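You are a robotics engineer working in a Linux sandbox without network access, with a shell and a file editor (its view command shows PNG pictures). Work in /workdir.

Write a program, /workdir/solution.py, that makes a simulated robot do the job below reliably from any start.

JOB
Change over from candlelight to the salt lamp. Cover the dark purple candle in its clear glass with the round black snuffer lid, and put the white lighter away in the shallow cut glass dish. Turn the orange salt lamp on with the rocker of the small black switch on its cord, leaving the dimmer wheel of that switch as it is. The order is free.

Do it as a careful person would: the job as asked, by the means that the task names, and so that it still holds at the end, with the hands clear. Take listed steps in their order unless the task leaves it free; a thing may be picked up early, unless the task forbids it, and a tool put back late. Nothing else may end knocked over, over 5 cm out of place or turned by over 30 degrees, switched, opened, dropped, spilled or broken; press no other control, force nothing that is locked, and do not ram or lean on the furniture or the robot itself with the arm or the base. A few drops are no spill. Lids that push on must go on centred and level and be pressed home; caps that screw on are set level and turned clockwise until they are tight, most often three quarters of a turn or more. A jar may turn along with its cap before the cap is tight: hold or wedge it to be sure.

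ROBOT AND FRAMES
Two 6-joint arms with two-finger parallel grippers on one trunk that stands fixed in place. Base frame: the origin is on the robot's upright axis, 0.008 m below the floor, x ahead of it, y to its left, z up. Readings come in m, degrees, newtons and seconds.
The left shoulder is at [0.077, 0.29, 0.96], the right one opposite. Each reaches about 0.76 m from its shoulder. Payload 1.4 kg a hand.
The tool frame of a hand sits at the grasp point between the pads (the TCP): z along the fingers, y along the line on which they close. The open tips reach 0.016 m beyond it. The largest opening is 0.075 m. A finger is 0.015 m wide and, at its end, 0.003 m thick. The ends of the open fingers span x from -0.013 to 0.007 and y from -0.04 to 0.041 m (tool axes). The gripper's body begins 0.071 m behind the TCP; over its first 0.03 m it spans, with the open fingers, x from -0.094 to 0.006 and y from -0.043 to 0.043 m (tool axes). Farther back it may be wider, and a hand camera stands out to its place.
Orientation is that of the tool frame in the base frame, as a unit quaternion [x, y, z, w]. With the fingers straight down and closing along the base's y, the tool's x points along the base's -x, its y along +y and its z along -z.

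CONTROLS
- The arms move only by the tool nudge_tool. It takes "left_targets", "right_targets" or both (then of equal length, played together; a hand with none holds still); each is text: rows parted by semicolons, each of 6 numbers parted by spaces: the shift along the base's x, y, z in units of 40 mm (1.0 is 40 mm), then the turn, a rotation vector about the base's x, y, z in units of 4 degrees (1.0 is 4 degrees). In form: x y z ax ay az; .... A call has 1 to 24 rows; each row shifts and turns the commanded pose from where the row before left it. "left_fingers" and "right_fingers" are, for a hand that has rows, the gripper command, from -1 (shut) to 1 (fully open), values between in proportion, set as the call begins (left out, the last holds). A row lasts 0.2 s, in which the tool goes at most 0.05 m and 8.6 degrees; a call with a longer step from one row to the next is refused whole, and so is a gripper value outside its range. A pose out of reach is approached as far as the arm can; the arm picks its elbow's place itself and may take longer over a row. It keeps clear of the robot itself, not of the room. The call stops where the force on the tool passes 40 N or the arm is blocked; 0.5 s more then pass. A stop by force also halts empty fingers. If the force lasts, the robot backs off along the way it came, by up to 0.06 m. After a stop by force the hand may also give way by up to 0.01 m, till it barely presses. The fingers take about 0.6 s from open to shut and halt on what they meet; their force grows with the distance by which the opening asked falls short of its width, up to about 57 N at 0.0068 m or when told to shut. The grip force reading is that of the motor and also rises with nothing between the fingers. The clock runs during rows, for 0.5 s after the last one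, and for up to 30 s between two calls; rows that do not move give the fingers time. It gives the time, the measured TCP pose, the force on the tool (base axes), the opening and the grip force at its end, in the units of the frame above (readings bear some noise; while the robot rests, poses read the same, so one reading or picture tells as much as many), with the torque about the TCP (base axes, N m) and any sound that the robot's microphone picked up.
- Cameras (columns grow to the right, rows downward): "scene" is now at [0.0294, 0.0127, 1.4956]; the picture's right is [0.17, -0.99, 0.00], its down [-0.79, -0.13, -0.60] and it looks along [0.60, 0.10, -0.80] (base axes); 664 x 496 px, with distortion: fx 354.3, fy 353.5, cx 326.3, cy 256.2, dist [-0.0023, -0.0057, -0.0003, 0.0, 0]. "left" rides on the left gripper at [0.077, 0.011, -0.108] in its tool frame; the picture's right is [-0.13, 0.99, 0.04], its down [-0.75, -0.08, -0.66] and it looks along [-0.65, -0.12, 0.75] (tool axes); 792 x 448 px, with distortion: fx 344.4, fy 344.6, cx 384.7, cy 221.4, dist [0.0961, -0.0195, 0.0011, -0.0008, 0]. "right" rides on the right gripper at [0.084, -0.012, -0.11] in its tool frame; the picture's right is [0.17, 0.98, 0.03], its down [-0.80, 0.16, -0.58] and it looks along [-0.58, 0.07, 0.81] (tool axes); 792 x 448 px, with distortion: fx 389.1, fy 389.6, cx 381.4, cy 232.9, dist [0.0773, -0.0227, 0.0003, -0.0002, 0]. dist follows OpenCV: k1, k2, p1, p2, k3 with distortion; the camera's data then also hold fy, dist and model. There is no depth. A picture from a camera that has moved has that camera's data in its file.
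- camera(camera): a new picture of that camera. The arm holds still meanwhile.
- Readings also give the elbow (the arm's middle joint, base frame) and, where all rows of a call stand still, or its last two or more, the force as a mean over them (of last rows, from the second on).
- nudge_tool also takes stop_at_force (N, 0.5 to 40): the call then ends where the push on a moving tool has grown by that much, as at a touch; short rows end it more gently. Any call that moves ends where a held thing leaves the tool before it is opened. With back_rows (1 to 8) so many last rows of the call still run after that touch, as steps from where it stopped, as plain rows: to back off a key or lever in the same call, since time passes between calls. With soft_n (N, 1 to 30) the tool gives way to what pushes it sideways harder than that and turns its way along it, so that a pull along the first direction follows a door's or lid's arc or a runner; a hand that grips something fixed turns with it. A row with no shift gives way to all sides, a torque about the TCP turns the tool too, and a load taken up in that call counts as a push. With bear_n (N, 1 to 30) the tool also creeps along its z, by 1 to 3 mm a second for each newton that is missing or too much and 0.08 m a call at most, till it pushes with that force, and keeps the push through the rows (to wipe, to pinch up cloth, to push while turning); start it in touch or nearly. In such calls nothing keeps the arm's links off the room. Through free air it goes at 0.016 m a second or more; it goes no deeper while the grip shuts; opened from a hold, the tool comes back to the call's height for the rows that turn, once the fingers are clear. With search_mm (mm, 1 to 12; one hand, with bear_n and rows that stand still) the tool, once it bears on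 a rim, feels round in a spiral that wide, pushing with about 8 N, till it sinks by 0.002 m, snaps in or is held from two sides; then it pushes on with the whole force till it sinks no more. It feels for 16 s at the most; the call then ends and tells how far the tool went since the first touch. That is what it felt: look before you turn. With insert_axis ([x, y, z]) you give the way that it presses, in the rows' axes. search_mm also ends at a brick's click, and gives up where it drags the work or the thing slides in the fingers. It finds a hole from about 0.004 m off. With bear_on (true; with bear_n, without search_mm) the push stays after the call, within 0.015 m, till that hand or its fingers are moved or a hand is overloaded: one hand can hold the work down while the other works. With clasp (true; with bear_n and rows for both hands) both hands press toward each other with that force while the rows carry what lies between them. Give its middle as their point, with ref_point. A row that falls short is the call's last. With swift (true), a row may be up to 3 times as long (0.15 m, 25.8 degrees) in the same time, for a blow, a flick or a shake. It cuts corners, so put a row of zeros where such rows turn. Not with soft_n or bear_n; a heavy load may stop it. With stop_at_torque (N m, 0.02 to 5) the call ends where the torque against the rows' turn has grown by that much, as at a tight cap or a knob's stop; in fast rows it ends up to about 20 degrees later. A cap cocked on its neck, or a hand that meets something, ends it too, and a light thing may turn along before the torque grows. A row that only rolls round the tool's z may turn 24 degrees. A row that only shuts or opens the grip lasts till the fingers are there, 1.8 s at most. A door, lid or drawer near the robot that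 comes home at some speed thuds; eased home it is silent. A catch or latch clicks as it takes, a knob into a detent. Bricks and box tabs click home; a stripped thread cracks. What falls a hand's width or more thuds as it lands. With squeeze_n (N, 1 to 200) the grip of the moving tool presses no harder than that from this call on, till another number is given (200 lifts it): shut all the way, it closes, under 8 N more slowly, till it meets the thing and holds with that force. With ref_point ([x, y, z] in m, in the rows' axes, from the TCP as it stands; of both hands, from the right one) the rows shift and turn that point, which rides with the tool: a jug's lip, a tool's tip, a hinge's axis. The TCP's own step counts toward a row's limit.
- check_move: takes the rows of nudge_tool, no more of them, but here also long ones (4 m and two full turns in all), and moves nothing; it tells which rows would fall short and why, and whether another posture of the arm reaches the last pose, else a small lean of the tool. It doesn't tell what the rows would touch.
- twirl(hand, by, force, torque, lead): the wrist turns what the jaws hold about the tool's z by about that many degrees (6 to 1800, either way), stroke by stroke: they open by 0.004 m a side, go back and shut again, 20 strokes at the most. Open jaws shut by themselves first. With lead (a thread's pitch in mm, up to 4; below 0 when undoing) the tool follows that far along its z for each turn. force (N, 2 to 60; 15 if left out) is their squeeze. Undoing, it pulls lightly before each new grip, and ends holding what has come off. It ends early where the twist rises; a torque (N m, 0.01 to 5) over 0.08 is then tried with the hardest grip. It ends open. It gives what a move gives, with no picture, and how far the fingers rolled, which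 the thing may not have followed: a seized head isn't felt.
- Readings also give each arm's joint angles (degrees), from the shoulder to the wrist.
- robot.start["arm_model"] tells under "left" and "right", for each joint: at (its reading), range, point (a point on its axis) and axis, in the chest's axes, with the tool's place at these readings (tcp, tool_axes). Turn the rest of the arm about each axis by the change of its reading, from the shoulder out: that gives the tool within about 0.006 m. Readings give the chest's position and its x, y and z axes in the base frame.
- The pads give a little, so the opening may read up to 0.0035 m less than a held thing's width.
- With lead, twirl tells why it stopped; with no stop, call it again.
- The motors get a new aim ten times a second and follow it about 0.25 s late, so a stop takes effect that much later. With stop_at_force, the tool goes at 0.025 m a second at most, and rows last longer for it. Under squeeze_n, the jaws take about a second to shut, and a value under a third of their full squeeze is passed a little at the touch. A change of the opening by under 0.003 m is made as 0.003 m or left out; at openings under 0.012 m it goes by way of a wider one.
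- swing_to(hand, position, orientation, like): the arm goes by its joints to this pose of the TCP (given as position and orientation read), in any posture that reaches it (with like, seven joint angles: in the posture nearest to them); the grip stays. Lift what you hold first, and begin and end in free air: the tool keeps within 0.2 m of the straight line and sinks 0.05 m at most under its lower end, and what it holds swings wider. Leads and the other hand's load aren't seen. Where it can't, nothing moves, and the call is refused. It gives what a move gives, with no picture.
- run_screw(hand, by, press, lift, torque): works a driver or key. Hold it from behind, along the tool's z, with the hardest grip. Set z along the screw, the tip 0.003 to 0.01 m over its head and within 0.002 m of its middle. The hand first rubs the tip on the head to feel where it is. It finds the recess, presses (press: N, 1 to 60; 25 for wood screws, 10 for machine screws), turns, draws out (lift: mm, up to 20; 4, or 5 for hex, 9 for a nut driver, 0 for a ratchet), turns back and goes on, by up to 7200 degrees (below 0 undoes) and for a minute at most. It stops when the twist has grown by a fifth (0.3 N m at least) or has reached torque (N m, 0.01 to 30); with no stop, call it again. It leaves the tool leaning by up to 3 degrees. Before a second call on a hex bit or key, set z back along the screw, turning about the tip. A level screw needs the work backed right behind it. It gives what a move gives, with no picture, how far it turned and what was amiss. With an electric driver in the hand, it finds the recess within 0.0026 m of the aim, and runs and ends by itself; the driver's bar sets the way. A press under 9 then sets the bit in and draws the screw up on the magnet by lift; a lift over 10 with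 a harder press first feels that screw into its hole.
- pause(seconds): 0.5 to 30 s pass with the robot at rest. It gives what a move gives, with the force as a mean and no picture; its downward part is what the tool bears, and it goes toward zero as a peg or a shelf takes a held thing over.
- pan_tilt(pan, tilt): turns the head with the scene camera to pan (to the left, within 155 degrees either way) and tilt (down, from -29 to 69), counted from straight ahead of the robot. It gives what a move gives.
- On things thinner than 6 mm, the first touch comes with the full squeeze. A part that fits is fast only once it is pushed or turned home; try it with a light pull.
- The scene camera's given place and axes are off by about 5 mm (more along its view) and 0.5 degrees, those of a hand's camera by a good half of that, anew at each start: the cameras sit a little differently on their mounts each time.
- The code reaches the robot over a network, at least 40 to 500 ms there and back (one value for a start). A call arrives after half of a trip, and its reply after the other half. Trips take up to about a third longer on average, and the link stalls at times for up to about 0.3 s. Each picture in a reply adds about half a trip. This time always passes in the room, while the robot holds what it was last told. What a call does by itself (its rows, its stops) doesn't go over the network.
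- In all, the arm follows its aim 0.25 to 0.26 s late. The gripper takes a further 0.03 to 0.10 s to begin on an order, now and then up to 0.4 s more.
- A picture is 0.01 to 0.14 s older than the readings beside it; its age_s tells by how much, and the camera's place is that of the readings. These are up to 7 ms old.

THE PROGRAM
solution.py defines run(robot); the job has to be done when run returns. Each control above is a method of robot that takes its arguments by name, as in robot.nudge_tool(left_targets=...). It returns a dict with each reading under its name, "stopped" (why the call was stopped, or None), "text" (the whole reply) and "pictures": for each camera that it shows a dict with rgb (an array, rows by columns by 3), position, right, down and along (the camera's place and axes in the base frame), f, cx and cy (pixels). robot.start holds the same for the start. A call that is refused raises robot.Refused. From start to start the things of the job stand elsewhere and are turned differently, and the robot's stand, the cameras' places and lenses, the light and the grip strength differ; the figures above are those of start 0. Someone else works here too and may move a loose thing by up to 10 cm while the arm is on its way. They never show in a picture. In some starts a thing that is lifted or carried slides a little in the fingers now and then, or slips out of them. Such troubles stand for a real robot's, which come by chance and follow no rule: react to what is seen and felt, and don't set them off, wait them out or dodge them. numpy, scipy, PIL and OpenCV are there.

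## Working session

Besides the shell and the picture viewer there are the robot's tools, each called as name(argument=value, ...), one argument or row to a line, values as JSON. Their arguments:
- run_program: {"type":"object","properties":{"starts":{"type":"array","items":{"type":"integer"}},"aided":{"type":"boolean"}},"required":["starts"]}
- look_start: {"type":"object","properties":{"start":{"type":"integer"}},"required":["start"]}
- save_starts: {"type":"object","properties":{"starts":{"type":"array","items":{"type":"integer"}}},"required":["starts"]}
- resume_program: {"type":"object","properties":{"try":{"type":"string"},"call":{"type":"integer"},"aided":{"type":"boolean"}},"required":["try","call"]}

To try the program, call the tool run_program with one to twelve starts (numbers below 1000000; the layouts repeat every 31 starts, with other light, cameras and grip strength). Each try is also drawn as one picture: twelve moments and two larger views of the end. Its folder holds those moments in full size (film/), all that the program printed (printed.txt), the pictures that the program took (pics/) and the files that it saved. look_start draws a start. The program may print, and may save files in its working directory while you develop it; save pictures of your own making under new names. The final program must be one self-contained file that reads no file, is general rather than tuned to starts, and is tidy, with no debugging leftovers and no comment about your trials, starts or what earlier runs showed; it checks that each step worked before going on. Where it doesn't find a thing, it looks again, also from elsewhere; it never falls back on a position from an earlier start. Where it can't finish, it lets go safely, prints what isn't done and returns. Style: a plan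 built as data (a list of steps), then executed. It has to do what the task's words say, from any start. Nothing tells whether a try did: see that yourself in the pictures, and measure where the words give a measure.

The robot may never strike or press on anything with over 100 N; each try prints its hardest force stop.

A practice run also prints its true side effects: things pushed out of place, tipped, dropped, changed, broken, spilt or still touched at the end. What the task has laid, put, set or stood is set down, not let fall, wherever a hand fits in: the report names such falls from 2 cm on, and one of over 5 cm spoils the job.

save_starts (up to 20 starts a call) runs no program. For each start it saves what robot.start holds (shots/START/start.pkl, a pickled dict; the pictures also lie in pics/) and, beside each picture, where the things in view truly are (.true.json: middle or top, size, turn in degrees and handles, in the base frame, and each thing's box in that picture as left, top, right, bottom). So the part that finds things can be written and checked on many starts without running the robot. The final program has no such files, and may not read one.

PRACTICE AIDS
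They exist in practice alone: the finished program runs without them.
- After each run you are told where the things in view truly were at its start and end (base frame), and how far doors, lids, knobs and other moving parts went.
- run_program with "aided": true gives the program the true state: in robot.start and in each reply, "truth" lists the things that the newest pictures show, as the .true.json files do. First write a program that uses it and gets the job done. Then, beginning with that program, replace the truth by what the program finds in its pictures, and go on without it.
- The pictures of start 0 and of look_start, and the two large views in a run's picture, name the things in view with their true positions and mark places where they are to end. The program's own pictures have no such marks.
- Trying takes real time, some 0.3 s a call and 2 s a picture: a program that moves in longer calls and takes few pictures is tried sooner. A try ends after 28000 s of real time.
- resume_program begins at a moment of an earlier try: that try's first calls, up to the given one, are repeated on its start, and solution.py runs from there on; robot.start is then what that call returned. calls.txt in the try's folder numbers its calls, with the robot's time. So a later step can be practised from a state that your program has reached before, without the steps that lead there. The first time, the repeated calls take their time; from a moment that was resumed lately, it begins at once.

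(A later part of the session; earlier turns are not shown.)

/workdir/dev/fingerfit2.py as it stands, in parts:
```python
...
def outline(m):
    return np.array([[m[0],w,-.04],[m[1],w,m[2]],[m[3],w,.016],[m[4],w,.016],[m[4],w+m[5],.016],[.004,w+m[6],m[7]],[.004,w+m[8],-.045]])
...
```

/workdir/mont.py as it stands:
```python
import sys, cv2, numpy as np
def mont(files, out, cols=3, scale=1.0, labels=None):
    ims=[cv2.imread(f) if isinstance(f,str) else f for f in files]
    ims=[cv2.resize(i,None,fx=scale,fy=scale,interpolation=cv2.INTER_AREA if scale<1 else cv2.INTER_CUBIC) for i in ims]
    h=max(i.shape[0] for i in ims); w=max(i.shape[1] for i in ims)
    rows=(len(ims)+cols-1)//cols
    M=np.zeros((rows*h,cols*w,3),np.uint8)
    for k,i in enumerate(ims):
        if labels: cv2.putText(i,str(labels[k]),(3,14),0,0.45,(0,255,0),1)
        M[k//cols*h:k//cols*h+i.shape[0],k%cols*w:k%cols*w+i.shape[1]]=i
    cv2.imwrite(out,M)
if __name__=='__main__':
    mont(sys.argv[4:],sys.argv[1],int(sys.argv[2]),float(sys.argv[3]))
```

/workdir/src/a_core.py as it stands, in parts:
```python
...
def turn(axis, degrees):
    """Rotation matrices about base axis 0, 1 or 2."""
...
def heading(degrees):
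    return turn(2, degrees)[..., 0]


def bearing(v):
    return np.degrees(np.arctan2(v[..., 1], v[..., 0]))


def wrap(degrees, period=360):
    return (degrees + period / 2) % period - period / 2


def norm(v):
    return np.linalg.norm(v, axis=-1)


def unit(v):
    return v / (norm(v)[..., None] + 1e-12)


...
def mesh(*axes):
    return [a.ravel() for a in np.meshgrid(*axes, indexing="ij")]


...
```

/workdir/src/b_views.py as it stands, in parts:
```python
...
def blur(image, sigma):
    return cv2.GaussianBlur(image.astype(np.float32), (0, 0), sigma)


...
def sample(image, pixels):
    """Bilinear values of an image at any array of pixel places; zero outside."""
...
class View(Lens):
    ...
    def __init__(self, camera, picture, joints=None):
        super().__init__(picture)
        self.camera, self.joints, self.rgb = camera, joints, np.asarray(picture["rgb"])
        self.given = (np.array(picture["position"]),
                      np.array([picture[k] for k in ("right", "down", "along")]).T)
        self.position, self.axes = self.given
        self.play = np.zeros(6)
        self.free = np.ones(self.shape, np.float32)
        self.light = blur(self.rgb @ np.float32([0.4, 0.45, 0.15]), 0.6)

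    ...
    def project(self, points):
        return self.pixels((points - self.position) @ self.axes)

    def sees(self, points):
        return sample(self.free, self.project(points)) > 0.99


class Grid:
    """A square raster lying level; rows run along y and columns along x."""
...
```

View /workdir/v/a.png

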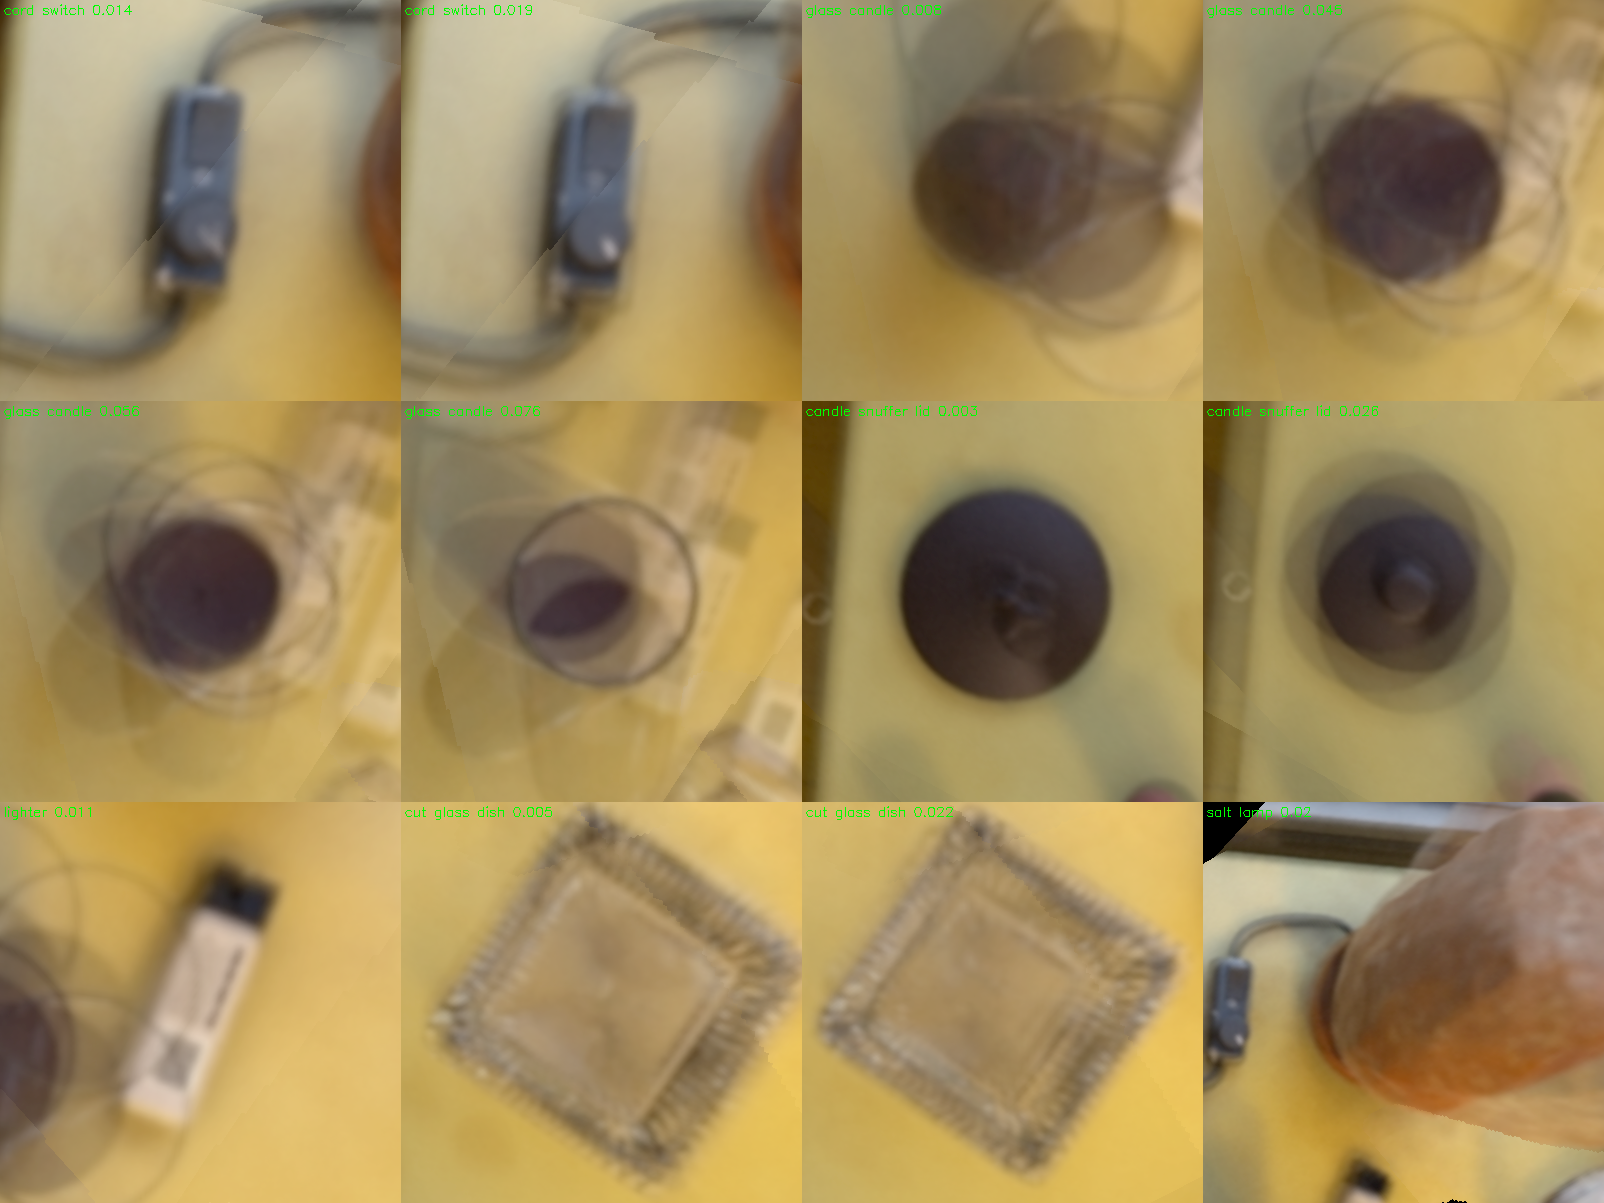

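```bash
cd /workdir; cat > src/c_things.py <<'E'
# ---------------------------------------------------------------------------
# Finding the things by their outlines. A pose is (x, y, yaw in degrees).
# ---------------------------------------------------------------------------

LID_RADIUS, LID_HEIGHT, KNOB_RADIUS = 0.032, 0.026, 0.008
GLASS_RADIUS, GLASS_HEIGHT, WAX_RADIUS, WAX_HEIGHT = 0.029, 0.076, 0.026, 0.05
LIGHTER_SIZE, LIGHTER_NECK = np.array([0.08, 0.022, 0.0115]), 0.024
DISH_HALF, DISH_HEIGHT = 0.041, 0.022
SWITCH_SIZE, DIAL_PLACE, DIAL_TOP = np.array([0.062, 0.024, 0.014]), 0.015, 0.019
LAMP_RADIUS, LAMP_HEIGHT = 0.052, 0.19


def ring(radius, low, high, count=24, uprights=0):
    """Outline rows (x, y, normal, low, high) of a cylinder; x points away from the camera."""
    normals = heading(np.arange(count) * 360 / count + 180 / count)[:, :2]
    rows = [[*(radius * n), *n, low, high] for n in normals]
    rows += [[0, s * radius, 0, s, z, z] for s in (1, -1)
             for z in np.linspace(low, high, uprights + 2)[1:-1]]
    return np.array(rows)


def flanks(x0, x1, half, low, high, count):
    return np.array([[x, s * half, 0, s, low, high] for s in (1, -1)
                     for x in np.linspace(x0, x1, 2 * count + 1)[1::2]])


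def end_face(x, sign, ys, low, high):
    return np.array([[x, y, sign, 0, low, high] for y in ys])


def square(half, low, high, count=7):
    two = flanks(-half, half, half, low, high, count)
    return np.r_[two, two[:, [1, 0, 3, 2, 4, 5]]]


def channel(view, name):
    """Feature images of a view, made when first asked for."""
    if name not in view.channels:
        red, green, blue = np.moveaxis(np.log(blur(view.rgb, 0.7) + 12), 2, 0)
        light = np.log(view.light + 12)
        view.channels.update(red=red, blue=blue, white=blue - 0.4 * red,
                             orange=blur(red - green, 1.5),
                             grain=np.log(blur(abs(light - blur(light, 1.3)), 1.2) + 0.008))
    return view.channels[name]


class Probe:
    """Reads one view along the outlines of a thing, at many poses at once."""

    def __init__(self, view, poses, z, fine, is_round):
        self.view, self.z, self.fine = view, z, fine
        self.xy = poses[:, None, :2].astype(np.float32)
        sight = np.c_[poses[:, :2], np.full(len(poses), z)] - view.position
        pixel = norm(sight) / view.focal[0] / np.sqrt(np.maximum(-unit(sight)[:, 2], 0.05))
        self.weight = 1 / np.maximum(pixel, 0.0005)
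        self.gap = np.maximum(1.3 * pixel, 0.001 if fine else 0.0035)[:, None, None]
        yaw = bearing(sight) if is_round else poses[:, 2]
        self.frame = turn(2, -yaw)[:, :2, :2].astype(np.float32)

    def read(self, name, outline, gaps):
        xy, normal = self.xy + outline[:, :2] @ self.frame, outline[:, 2:4] @ self.frame
        behind = ((xy - self.view.position[:2]) * normal).sum(-1) > 0
        z = self.z + np.where(behind, outline[:, 5], outline[:, 4])
        at = self.view.project(np.array([np.dstack([xy + g * self.gap * normal, z]) for g in gaps]))
        return sample(channel(self.view, name), at), (sample(self.view.free, at) > 0.99).all(0)

    def tally(self, contrast, seen):
        """Weighted sum of the softly limited contrasts, and the sum of the weights."""
        value = np.tanh(contrast * (0.5 if self.fine else 1))
        return np.array([(value * seen).mean(1), seen.mean(1)]) * self.weight

    def step(self, name, outline, rise, width=1):
        """The channel rises by about `rise` from inside the outline to outside."""
        (inside, outside), seen = self.read(name, outline, (-width, width))
        return self.tally((outside - inside) / rise, seen)

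    def line(self, name, outline, depth):
        """The outline is a thin dark line wherever it shows against something bright."""
        (inside, on, outside), seen = self.read(name, outline, (-1.3, 0, 1.3))
        return self.tally(np.maximum(np.minimum(inside, outside) - on, 0) / depth, seen)

    def filled(self, name, inner, outline, rise):
        """The channel is lower at the inner points than round the outline."""
        (inside,), seen = self.read(name, inner, (0,))
        (outside,), _ = self.read(name, outline, (2,))
        return self.tally((np.median(outside, 1)[:, None] - inside) / rise, seen)


def lid_cues(probe):
    edge = ring(LID_RADIUS, 0.0005, 0.003)
    return [probe.step("red", edge, 0.5),
            probe.filled("red", ring(0.016, 0.005, 0.005, 8), edge, 0.5)]


def candle_cues(probe):
    wax = ring(WAX_RADIUS, 0.006, WAX_HEIGHT, 20, 4)
    rim = probe.line("red", ring(GLASS_RADIUS - 0.0008, GLASS_HEIGHT, GLASS_HEIGHT, 32), 0.2)
    edge = probe.step("red", wax, 0.5)
    return [edge + rim * [[1], [0]] * (1 if probe.fine else 0.2),
            probe.filled("red", ring(0.012, 0.015, 0.04, 8), wax, 0.5)]


def lighter_cues(probe):
    end, half, top = LIGHTER_SIZE * [0.5, 0.5, 0.9]
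    across = (-0.006, 0, 0.006)
    head = np.r_[flanks(LIGHTER_NECK, end, half, 0.002, top, 3), end_face(end, 1, across, 0.002, top)]
    body = np.r_[flanks(-end, LIGHTER_NECK, half, 0.004, top, 7), end_face(-end, -1, across, 0.004, top)]
    return [probe.step("red", head, 0.6),
            probe.step("blue", end_face(LIGHTER_NECK, -1, across, top, top), 0.6),
            probe.step("white", body, -0.2)]


def dish_cues(probe):
    rim = square(DISH_HALF, DISH_HEIGHT - 0.004, DISH_HEIGHT)
    wall = square(DISH_HALF - 0.005, 0.015, 0.015)
    return [probe.step("grain", rim, -0.5, 1.6), probe.filled("grain", wall, rim, -0.5),
            probe.filled("red", wall, rim, 0.15)]


def switch_cues(probe):
    end, half, top = SWITCH_SIZE * [0.5, 0.5, 0.9]
    beside_cord = (-0.009, -0.007, 0.007, 0.009)
    sides = flanks(-end, end, half, 0.002, top, 7)
    ends = np.r_[end_face(end, 1, beside_cord, 0.002, top), end_face(-end, -1, beside_cord, 0.002, top)]
    return [probe.step("red", sides, 0.5), probe.step("red", ends, 0.5),
            probe.filled("red", flanks(-end, end, 0.003, top, top, 4), sides, 0.4)]


def lamp_cues(probe):
    edge = ring(LAMP_RADIUS - 0.004, 0.01, LAMP_HEIGHT - 0.04, 16, 6)
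    return [probe.step("orange", edge, -0.25, 3),
            probe.filled("orange", ring(0.025, 0.03, 0.13, 8, 4), edge, -0.25)]


class Kind:
    """How a thing shows: its cues, its symmetry, and the blob by which to look for it."""

    def __init__(self, cues, period, least, blob, sign, size, height, lead=0.0):
        self.cues, self.period, self.least = cues, period, least
        self.blob, self.sign, self.size, self.height, self.lead = blob, sign, size, height, lead


KINDS = {
    "lamp": Kind(lamp_cues, 0, 0.4, "orange", 1, 0.035, 0.08),
    "candle": Kind(candle_cues, 0, 0.6, "red", -1, 0.018, 0.028),
    "lid": Kind(lid_cues, 0, 0.7, "red", -1, 0.018, 0.003),
    "dish": Kind(dish_cues, 90, 0.4, "grain", 1, 0.028, 0.015),
    "lighter": Kind(lighter_cues, 360, 0.45, "red", -1, 0.006, 0.008, 0.032),
    "switch": Kind(switch_cues, 180, 0.55, "red", -1, 0.011, 0.008),
}


def rate(kind, views, poses, z, fine=False):
    """How well the views bear out each pose, from 0 to about 1."""
    sums = sum(np.array(kind.cues(Probe(v, poses, z, fine, not kind.period))) for v in views)
    cues = np.maximum(sums[:, 0] / (sums[:, 1] + 15), 0.01)
    return np.exp(np.log(cues).mean(0))


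def pose_spread(kind, reach, steps, swing, turns):
    shifts = np.linspace(-reach, reach, steps)
    return np.stack(mesh(shifts, shifts, np.linspace(-swing, swing, turns) if kind.period else [0]), 1)


def blob_seeds(kind, views, centre, radius, z):
    grid = Grid(centre, radius + 2 * kind.size, 0.003)
    points, total, count = grid.at(z + kind.height), 0, 0.5
    for view in views:
        seen = view.sees(points)
        flat = sample(channel(view, kind.blob), view.project(points)) * seen
        near, far = (blur(flat, s / grid.cell) / (blur(seen, s / grid.cell) + 1e-6)
                     for s in (kind.size, 1.7 * kind.size))
        total, count = total + kind.sign * (near - far) * seen, count + seen
    response = total / count
    peaks = (response == ndimage.maximum_filter(response, 7)) & (response > 0)
    peaks &= norm(grid.xy - centre[:2]) < radius + kind.lead
    return grid.xy[peaks][np.argsort(-response[peaks])][:int(6 + 70 * radius)]


def refine(kind, views, pose, z):
    for reach, swing in ((0.003, 6), (0.0015, 3), (0.0006, 1.2)):
        poses = pose + pose_spread(kind, reach, 7, swing, 5)
        pose = poses[rate(kind, views, poses, z, True).argmax()]
    return pose


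def candidates(name, views, centre, radius, z):
    """The likeliest poses of a thing round a place, best first, as (score, pose)."""
    kind = KINDS[name]
    yaws = np.arange(0, kind.period or 1, 15)
    seeds = blob_seeds(kind, views, centre, radius, z)
    if not len(seeds):
        return []
    poses = np.array([np.c_[seed - kind.lead * heading(yaws)[:, :2], yaws] for seed in seeds])
    steps = 3 if kind.lead else 7
    for spread, keep in ((pose_spread(kind, 0.7 * kind.size, steps, 0, 1), 8),
                         (pose_spread(kind, 0.006, 5, 10, 5), 4),
                         (pose_spread(kind, 0.003, 5, 4, 3), 4)):
        poses = (poses[:, :, None] + spread).reshape(len(poses), -1, 3)
        scores = rate(kind, views, poses.reshape(-1, 3), z).reshape(len(poses), -1)
        order = np.argsort(-scores.max(1))[:keep]
        poses, scores = poses[order, scores.argmax(1)[order]][:, None], scores.max(1)[order]
    return list(zip(scores, poses[:, 0]))


E
sed -i 's/^        self.play = np.zeros(6)$/        self.play, self.channels = np.zeros(6), {}/' src/b_views.py
cat > dev/t5.py <<'E'
exec(open('dev/lib.py').read())
NAMES=dict(lamp='salt lamp',candle='glass candle',lid='candle snuffer lid',dish='cut glass dish',lighter='lighter',switch='cord switch')
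def truepose(T,n):
    if n in('switch','lamp'):
        if 'salt lamp switch' not in T: return None
        t=T['salt lamp switch']; a=np.array(t['axis'][:2]); u=np.array([-a[1],a[0]]); o=np.array(t['pivot'][:2])
        return np.r_[o+.016*u,bearing(u)] if n=='switch' else np.r_[o+.103*a+.0*u,0]
    t=T[NAMES[n]]; return np.r_[t['centre'][:2],t['yaw']]
def check(T,V,c,rad,z,tol=.012):
    out=''
    for n,k in KINDS.items():
        tp=truepose(T,n)
        if tp is None: continue
        t=time.time(); C=candidates(n,V,c,rad,z)
        good=[(s,p) for s,p in C if norm(p[:2]-tp[:2])<tol*(2 if n=='lamp' else 1)]; bad=[(s,p) for s,p in C if norm(p[:2]-tp[:2])>=.03]
        if good:
            p=refine(k,V,good[0][1],z); e=(p-tp)
            out+=' %s %.2f/%.2f (%3.0f %3.0f %s)'%(n[:3],good[0][0],bad[0][0] if bad else 0,e[0]*1000,e[1]*1000,'%2.0f'%wrap(e[2],k.period) if k.period else '')
        else: out+=' %s MISS/%.2f'%(n[:3],bad[0][0] if bad else 0)
    return out
if __name__=='__main__':
  for run in sys.argv[1:]:
    T,V,cal,c=pickle.load(open(run+'/cal.pkl','rb'))
    for v in V: v.channels={}
    t=time.time(); print(run[-8:],check(T,V,c,.35,cal.table),'%.1fs'%(time.time()-t))
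    v=V[0]; v.position,v.axes=v.given; t=time.time(); print('   scene',check(T,[v],c,.6,.761,.025),'%.1fs'%(time.time()-t))
E
python3 dev/t5.py runs/007_start{0,1,5,7}
```

```text
7_start0  lam MISS/0.55 can 0.94/0.49 ( -3  -1 ) lid 0.97/0.68 ( -5  -1 ) dis 0.91/0.50 ( -7  -1 -0) lig 0.82/0.56 ( -3   0  3) swi 0.81/0.55 ( -3   1  1) 5.0s
   scene  lam 0.85/0.82 (-20  14 ) can 0.90/0.74 ( -4  -1 ) lid 0.90/0.77 ( -4  -2 ) dis 0.88/0.90 (-10  -2  0) lig 0.76/0.73 ( -1   0  6) swi 0.82/0.80 ( -1   1  1) 0.7s
7_start1  lam 0.66/0.45 ( -3  20 ) can 0.94/0.63 (  0  -2 ) lid 0.96/0.71 (  1  -2 ) dis 0.90/0.59 ( -1  -3 -1) lig 0.94/0.57 (  0  -4 -0) swi 0.87/0.66 ( -0  -4 -1) 2.4s
   scene  lam 0.83/0.77 ( -8  26 ) can 0.91/0.75 (  2   6 ) lid 0.91/0.80 (  4   6 ) dis 0.88/0.89 (  0   6 -1) lig 0.82/0.74 (  3   7 -2) swi 0.82/0.77 (  2   9  0) 0.6s
7_start5  lam MISS/0.31 can 0.95/0.48 ( -1   3 ) lid 0.96/0.58 ( -4   3 ) dis 0.91/0.60 ( -4   2 -0) lig 0.82/0.56 ( -2   4 -3) swi 0.80/0.55 ( -2   2 -1) 5.0s
   scene  lam 0.72/0.85 (-10  33 ) can 0.90/0.69 ( -8   4 ) lid 0.93/0.78 ( -7   4 ) dis MISS/0.84 lig 0.79/0.77 ( -6   6 -4) swi 0.83/0.82 ( -8   7 -1) 0.7s
7_start7  lam 0.79/0.49 (-23  -3 ) can 0.94/0.54 (  3   4 ) lid 0.95/0.67 (  3   2 ) dis 0.93/0.78 (  1   2 -1) lig 0.97/0.53 (  2   4  0) swi MISS/0.66 2.2s
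   scene  lam 0.70/0.66 (-22  10 ) can 0.90/0.71 (  7   4 ) lid 0.87/0.75 (  4   0 ) dis MISS/0.78 lig 0.84/0.69 (  5   2 -2) swi MISS/0.78 0.6s
```

```bash
cd /workdir && ls && ls src dev runs && cat src/a_core.py
```

```text
dev
mont.py
pics
runs
shots
solution.py
src
start0
summ.py
t1.py
v
dev:
base0.py
base1.py
feas.py
fingerfit.py
fingerfit2.py
fiterr.py
lib.py
survey0.py
t2.py
t3.py
t4.py
t5.py

runs:
003_start0
004_start93
004_start94
005_start10
005_start7
006_start10
006_start7
007_start0
007_start1
007_start5
007_start7

src:
a_core.py
b_views.py
c_things.py
import cv2
import numpy as np
from scipy import ndimage
from scipy.optimize import least_squares, minimize
from scipy.spatial.transform import Rotation

# ---------------------------------------------------------------------------
# Arm geometry. Joints: base yaw, shoulder, elbow, wrist pitch, wrist yaw, roll.
# ---------------------------------------------------------------------------

SIDES = ("left", "right")
ARM_BASE = {"left": np.array([0.06, 0.3, 0.9602]), "right": np.array([0.06, -0.3, 0.9602])}
UPPER_ARM, FOREARM, FOREARM_BEND = 0.264, np.hypot(0.245, 0.06), np.arctan2(0.06, 0.245)
JOINT_LOW = np.array([-140, -80, 24, -86, -80, -115])
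JOINT_HIGH = np.array([140, 115, 165, 86, 80, 115])
FOLDED = np.array([0.0, -10, 103, 78, 0, 0])
FULL_OPENING, TIP = 0.075, 0.016
UP = np.array([0.0, 0.0, 1.0])


def turn(axis, degrees):
    """Rotation matrices about base axis 0, 1 or 2."""
    angle = np.radians(np.asarray(degrees, float))
    i, j = (axis + 1) % 3, (axis + 2) % 3
    R = np.zeros(angle.shape + (3, 3))
    R[..., axis, axis] = 1
    R[..., i, i] = R[..., j, j] = np.cos(angle)
    R[..., j, i], R[..., i, j] = np.sin(angle), -np.sin(angle)
    return R


def heading(degrees):
    return turn(2, degrees)[..., 0]


def bearing(v):
    return np.degrees(np.arctan2(v[..., 1], v[..., 0]))


def wrap(degrees, period=360):
    return (degrees + period / 2) % period - period / 2


def norm(v):
    return np.linalg.norm(v, axis=-1)


def unit(v):
    return v / (norm(v)[..., None] + 1e-12)


def rotate(R, v):
    return (R @ np.asarray(v, float)[..., None])[..., 0]


def rotvec(R):
    return Rotation.from_matrix(R).as_rotvec(degrees=True)


def spin(vector):
    return Rotation.from_rotvec(vector, degrees=True).as_matrix()


def mesh(*axes):
    return [a.ravel() for a in np.meshgrid(*axes, indexing="ij")]


def links(side, q):
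    """Elbow, wrist, wrist yaw joint, TCP and tool axes at joint angles q."""
    R = turn(2, q[..., 0])
    shoulder = ARM_BASE[side] + R @ [0.02, 0, 0]
    R = R @ turn(1, q[..., 1])
    elbow = shoulder + R @ [0, 0, UPPER_ARM]
    R = R @ turn(1, q[..., 2] - 90)
    wrist = elbow + R @ [0.245, 0, 0.06]
    R = R @ turn(1, q[..., 3])
    knuckle = wrist + R @ [0.074, 0, 0.04]
    centre = wrist + R @ [0.074, 0, 0]
    R = R @ turn(2, q[..., 4]) @ turn(1, 90) @ turn(2, q[..., 5])
    return elbow, wrist, knuckle, centre + R @ [0.044, 0, 0.1663], R


def forward(side, q):
    return links(side, q)[3:]


def inverse(side, p, R):
    """Joint angles for tool poses; a pose out of reach gets a straight elbow."""
    centre = p - R @ [0.044, 0, 0.1663] - ARM_BASE[side]
    yaw = bearing(centre)
    local = turn(2, -yaw) @ R
    x, z = local[..., 0], local[..., 2]
    pitch = np.arctan2(-z[..., 2], z[..., 0])
    out = norm(centre[..., :2]) - 0.02 - 0.074 * np.cos(pitch)
    up = centre[..., 2] + 0.074 * np.sin(pitch)
    cosine = (out ** 2 + up ** 2 - UPPER_ARM ** 2 - FOREARM ** 2) / (2 * UPPER_ARM * FOREARM)
    bend = np.arccos(np.clip(cosine, -1, 1))
    rise = np.arctan2(up, out) + np.arctan2(FOREARM * np.sin(bend),
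                                            UPPER_ARM + FOREARM * np.cos(bend))
    elbow = bend + FOREARM_BEND
    under = np.stack([-np.sin(pitch), 0 * pitch, -np.cos(pitch)], -1)
    roll = np.arctan2((np.cross(under, x) * z).sum(-1), (under * x).sum(-1))
    return np.degrees(np.stack([np.radians(yaw), np.pi / 2 - rise, elbow, pitch + rise - elbow,
                                np.arcsin(np.clip(z[..., 1], -1, 1)), roll], -1))
```

```bash
cd /workdir && cat src/b_views.py
```

```text
# ---------------------------------------------------------------------------
# Pictures, and the calibration of arms and cameras from them.
# ---------------------------------------------------------------------------

# Outline of a finger as its hand's camera sees it (tool axes, y from the pad).
FINGER_EDGE = np.array([[-0.043, 0, -0.04], [-0.0124, 0, 0.0092], [0.0012, 0, 0.016],
                        [0.0055, 0, 0.016], [0.0055, 0.0032, 0.016],
                        [0.004, 0.0086, -0.0082], [0.004, 0.0239, -0.045]])
FINGER_ROOT = np.array([[0.005, 0.028, -0.052], [0.005, 0.028, -0.095], [-0.06, 0, -0.07]])
CARRIAGE = np.array([[0.006, y, z] for y, z in
                     [(-0.065, -0.06), (0.065, -0.06), (0.065, -0.1), (-0.065, -0.1)]])

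# A camera's corrections: joint offsets, shift of the arm, shift and turn of the mount.
OFFSETS, SHIFT, MOUNT_SHIFT, MOUNT_TURN = slice(0, 6), slice(6, 9), slice(9, 12), slice(12, 15)
HAND_SPREAD = np.r_[1, 1.5, 1.5, 3, 3, 3, [0.012] * 3, 0.002, 0.002, 0.004, [0.3] * 3]
SCENE_SPREAD = np.r_[[0] * 9, 0.003, 0.003, 0.006, [0.5] * 3]
PLAY_SPREAD = np.array([0.15, 0.05, 0.05, 0.1, 0.1, 0.1])


def blur(image, sigma):
    return cv2.GaussianBlur(image.astype(np.float32), (0, 0), sigma)


def disc(radius):
    size = 2 * int(round(radius)) + 1
    return cv2.getStructuringElement(cv2.MORPH_ELLIPSE, (size, size))


def sample(image, pixels):
    """Bilinear values of an image at any array of pixel places; zero outside."""
    flat = pixels.reshape(-1, 2).astype(np.float32)
    table = np.resize(flat, (len(flat) // 512 + 1, 512, 2))
    values = cv2.remap(image, table, None, cv2.INTER_LINEAR)
    return values.reshape((-1,) + image.shape[2:])[:len(flat)].reshape(
        pixels.shape[:-1] + image.shape[2:])


class Lens:
    def __init__(self, picture):
        self.focal = np.array([picture["f"], picture.get("fy", picture["f"])])
        self.middle = np.array([picture["cx"], picture["cy"]])
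        self.dist = picture.get("dist", np.zeros(5))
        self.shape = picture["rgb"].shape[:2]

    def pixels(self, local):
        depth = np.maximum(local[..., 2], 1e-3)
        x, y = local[..., 0] / depth, local[..., 1] / depth
        k1, k2, p1, p2, _ = self.dist
        r2 = np.minimum(x * x + y * y, 2.5)
        xy = np.clip(x * y, -1, 1)
        gain = 1 + r2 * (k1 + k2 * r2)
        u = x * gain + 2 * p1 * xy + p2 * (r2 + 2 * np.minimum(x * x, 2.5))
        v = y * gain + 2 * p2 * xy + p1 * (r2 + 2 * np.minimum(y * y, 2.5))
        return np.clip(np.stack([u, v], -1) * self.focal + self.middle, -5000, 5000)


class HandCamera(Lens):
    def __init__(self, start, side):
        picture = start["pictures"][side]
        super().__init__(picture)
        tool = Rotation.from_quat(start[side + "_orientation"]).as_matrix()
        self.place = (np.array(picture["position"]) - start[side + "_position"]) @ tool
        self.axes = tool.T @ np.array([picture[k] for k in ("right", "down", "along")]).T

    def unmasked(self, opening, load=None):
        """The part of the picture that neither the gripper nor its load hides."""
        finger = np.r_[FINGER_EDGE, FINGER_ROOT] + [0, opening / 2, 0]
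        outlines = [self.pixels((part - self.place) @ self.axes).astype(np.int32)
                    for part in (finger, finger * [1, -1, 1], CARRIAGE)]
        if load is not None:
            outlines.append(cv2.convexHull(
                self.pixels((load - self.place) @ self.axes).astype(np.int32)))
        mask = np.ones(self.shape, np.uint8)
        for outline in outlines:
            cv2.fillPoly(mask, [outline], 0)
        return cv2.erode(mask, disc(6)).astype(np.float32)

    def align(self, views):
        """Corrects the camera's place by where the open fingers show; returns the shift."""
        mean = blur(np.mean([v.rgb.max(2) / v.rgb.mean() for v in views], 0), 1.2)
        points, normals = [], []
        for sign in (1, -1):
            edge = (FINGER_EDGE + [0, FULL_OPENING / 2, 0]) * [1, sign, 1]
            edge = (edge - self.place) @ self.axes
            for a, b, count in zip(edge, edge[1:], (10, 4, 1, 4, 8, 10)):
                along = unit(self.pixels(b) - self.pixels(a))
                points += [a + (b - a) * (k + 0.5) / count for k in range(count)]
                normals += [sign * 1.5 * np.array([along[1], -along[0]])] * count
        shift = np.zeros(3)
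        for span, count in ((0.013, 27), (0.0015, 13)):
            shifts = shift + np.stack(mesh(*[np.linspace(-span, span, count)] * 3), -1)
            at = self.pixels(np.array(points) - shifts[:, None])
            shift = shifts[(sample(mean, at + normals) - sample(mean, at - normals)).sum(1).argmax()]
        self.place = self.place + self.axes @ shift
        return shift


class View(Lens):
    """One picture with the best estimate of where it was taken from."""

    def __init__(self, camera, picture, joints=None):
        super().__init__(picture)
        self.camera, self.joints, self.rgb = camera, joints, np.asarray(picture["rgb"])
        self.given = (np.array(picture["position"]),
                      np.array([picture[k] for k in ("right", "down", "along")]).T)
        self.position, self.axes = self.given
        self.play, self.channels = np.zeros(6), {}
        self.free = np.ones(self.shape, np.float32)
        self.light = blur(self.rgb @ np.float32([0.4, 0.45, 0.15]), 0.6)

    def pose(self, fix, play):
        position, axes = self.given
        position, axes = position + axes @ fix[MOUNT_SHIFT], axes @ spin(fix[MOUNT_TURN])
        if self.joints is None:
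            return position, axes
        p, R = forward(self.camera, np.array([self.joints, self.joints + fix[OFFSETS] + play]))
        change = R[1] @ R[0].T
        return p[1] + fix[SHIFT] + change @ (position - p[0]), change @ axes

    def project(self, points):
        return self.pixels((points - self.position) @ self.axes)

    def sees(self, points):
        return sample(self.free, self.project(points)) > 0.99


class Grid:
    """A square raster lying level; rows run along y and columns along x."""

    def __init__(self, centre, half, cell):
        self.cell, self.size = cell, 2 * int(half / cell) + 1
        self.corner = np.array(centre[:2]) - cell * (self.size // 2)
        steps = np.arange(self.size) * cell
        self.xy = (np.stack(np.meshgrid(steps, steps), -1) + self.corner).astype(np.float32)

    def at(self, z):
        return np.dstack([self.xy, np.full(self.xy.shape[:2], z, np.float32)])

    def index(self, points):
        return (points[..., :2] - self.corner) / self.cell

    def point(self, index, z):
        xy = self.corner + np.asarray(index) * self.cell
        return np.concatenate([xy, np.full(xy.shape[:-1] + (1,), z)], -1)


def texture_from_above(view, grid, z, scale):
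    """The picture laid onto the table, reduced to its local contrast, and where it counts."""
    points = grid.at(z)
    at = view.project(points)
    valid = (sample(view.free, at) > 0.99) & (unit(points - view.position)[..., 2] < -0.45)
    light = np.log(sample(view.light, at) + 10) * valid
    fine = blur(light, 1) / (blur(valid, 1) + 1e-6)
    coarse = blur(light, scale) / (blur(valid, scale) + 1e-6)
    return np.tanh((fine - coarse) / 0.15) * valid, valid


def peak_offset(before, top, after):
    return 0.5 * (before - after) / min(before - 2 * top + after, -1e-6)


def match_views(views, pairs, grid, z, patch, search):
    """Places on the table that two views share: (view, view, ray in the first, in the second)."""
    size, flats, usable, corners = 2 * patch + 1, {}, {}, {}
    for i in {i for pair in pairs for i in pair}:
        flat, valid = texture_from_above(views[i], grid, z, patch / 2.5)
        usable[i] = cv2.boxFilter(valid.astype(np.float32), -1, (size, size),
                                  borderType=cv2.BORDER_CONSTANT) > 0.9
        found = cv2.goodFeaturesToTrack(flat, 400, 0.003, patch, blockSize=patch,
                                        mask=usable[i].astype(np.uint8))
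        corners[i] = [] if found is None else found[:, 0].astype(int)
        flats[i] = np.pad(flat, patch + search)
    matches = []
    for i, j in pairs:
        for x, y in corners[i]:
            if not usable[j][y, x]:
                continue
            template = flats[i][y + search:y + search + size, x + search:x + search + size]
            window = flats[j][y:y + 2 * search + size, x:x + 2 * search + size]
            fit = cv2.matchTemplate(window, template, cv2.TM_CCOEFF_NORMED)
            _, best, _, (u, v) = cv2.minMaxLoc(fit)
            if best > 0.65 and 0 < u < 2 * search and 0 < v < 2 * search:
                there = (x + u - search + peak_offset(*fit[v, u - 1:u + 2]),
                         y + v - search + peak_offset(*fit[v - 1:v + 2, u]))
                matches.append((i, j, *[(grid.point(at, z) - w.position) @ w.axes
                                        for w, at in ((views[i], (x, y)), (views[j], there))]))
    return matches


class Calibration:
    """Finds the table's height and the errors of arms and cameras that make the pictures agree."""

    def __init__(self, table):
        self.table = table
        self.fix = {camera: np.zeros(15) for camera in SIDES + ("scene",)}
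        self.tips, self.views, self.matches = {}, [], []

    def place(self, view):
        view.position, view.axes = view.pose(self.fix[view.camera], view.play)

    def pin_fingers(self, side, camera, views):
        """Notes where the point between the fingertips lies in the camera's axes."""
        given = ([0, 0, TIP] - camera.place) @ camera.axes
        self.fix[side][MOUNT_SHIFT] = shift = camera.align(views)
        self.tips[side] = given, given - shift

    def add(self, views, centre, half, stages):
        """Takes in new views; a stage is (cell, patch, search, tolerance)."""
        first, kept = len(self.views), self.matches
        self.views += views
        for view in views:
            self.place(view)
        pairs = [(j, i) for j in range(first, len(self.views)) for i in range(j)]
        for cell, patch, search, tolerance in stages:
            grid = Grid(centre, half, cell)
            self.matches = kept + match_views(self.views, pairs, grid, self.table, patch, search)
            if len(self.matches) > len(kept):
                self.adjust(tolerance)

    def adjust(self, tolerance):
        """Robust Gauss-Newton steps; the unknowns are counted in their expected spreads."""
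        views, cameras = self.views, list(self.fix)
        one, two, ray_one, ray_two = map(np.array, zip(*self.matches))
        spread = np.r_[HAND_SPREAD, HAND_SPREAD, SCENE_SPREAD, 0.05, np.tile(PLAY_SPREAD, len(views))]
        now = np.concatenate([self.fix[c] for c in cameras] + [[0]] + [v.play for v in views])
        x = np.divide(now, spread, out=np.zeros(len(now)), where=spread > 0)
        owned = [np.r_[15 * cameras.index(v.camera) + np.arange(15), 46 + 6 * k + np.arange(6)]
                 for k, v in enumerate(views)]
        rough = np.array([v.camera == "scene" for v in views])
        noise = tolerance + 0.001 * (rough[one] | rough[two])

        def pose(k, x):
            values = (x * spread)[owned[k]]
            return views[k].pose(values[:15], values[15:])

        def landing(index, rays, poses, rates, table):
            """Where rays meet the table, their slopes, and the place's derivatives."""
            position = np.array([p for p, _ in poses])[index]
            d = rotate(np.array([axes for _, axes in poses])[index], rays)
            slope, drop = d[:, :2] / d[:, 2:], table - position[:, 2:]
            onto = np.concatenate([np.broadcast_to(np.eye(2), (len(d), 2, 2)), -slope[..., None]], 2)
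            lever = np.cross((d * drop / d[:, 2:])[:, None], onto)
            local = np.concatenate([onto, lever], 2) @ rates[index]
            jacobian = np.zeros((len(d), 2, len(x)), np.float32)
            np.put_along_axis(jacobian, np.array(owned)[index][:, None], local, 2)
            jacobian[:, :, 45] = slope * spread[45]
            return position[:, :2] + slope * drop, slope, jacobian

        def priors(x):
            rows = [x]
            for side, (given, seen) in self.tips.items():
                fix = (x * spread)[15 * cameras.index(side):][:15]
                miss = (given - fix[MOUNT_SHIFT]) @ spin(fix[MOUNT_TURN]) - seen
                rows.append(miss / [0.0001, 0.0001, 0.0003])
            return np.concatenate(rows)

        nudges = np.eye(len(x)) * 1e-3
        prior_rates = np.array([priors(x + n) - priors(x) for n in nudges]).T / 1e-3
        rates = np.zeros((len(views), 6, 21))
        for k in range(len(views)):
            position, axes = pose(k, x)
            for column, n in enumerate(nudges[owned[k]]):
                moved, turned = pose(k, x + n)
                change = turned @ np.linalg.inv(axes)
                rates[k, :, column] = np.r_[moved - position, change[[2, 0, 1], [1, 2, 0]]] / 1e-3
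        for width in (6, 4, 3, 2, 1.5, 1, 1, 1):
            poses, table = [pose(k, x) for k in range(len(views))], self.table + x[45] * spread[45]
            a, b = (landing(i, rays, poses, rates, table) for i, rays in ((one, ray_one), (two, ray_two)))
            along = unit(a[1] - b[1])
            frame = np.stack([along, along[:, ::-1] * [1, -1]], 1) / noise[:, None, None]
            miss, jacobian = rotate(frame, a[0] - b[0]), frame.astype(np.float32) @ (a[2] - b[2])
            # A match off the table's plane misses along the parallax, but still tells across it.
            weight = 0.1 / (1 + (np.c_[norm(miss), miss[:, 1]] / width) ** 2) ** 2
            jacobian = jacobian.reshape(-1, len(x))
            weighted = jacobian.T * weight.ravel()
            x = x - np.linalg.solve(weighted @ jacobian + prior_rates.T @ prior_rates,
                                    weighted @ miss.ravel() + prior_rates.T @ priors(x))
        values = x * spread
        self.table += values[45]
        self.fix = {c: values[15 * k:15 * k + 15] for k, c in enumerate(cameras)}
        agreed = norm(miss) < 1.5
        self.support = np.bincount(np.r_[one[agreed], two[agreed]], minlength=len(views))
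        for view, columns in zip(views, owned):
            view.play = values[columns[15:]]
            self.place(view)


SURVEY_STAGES = [(0.003, 14, 28, 0.008), (0.003, 12, 14, 0.004), (0.002, 10, 10, 0.002),
                 (0.001, 12, 6, 0.0008)]
```

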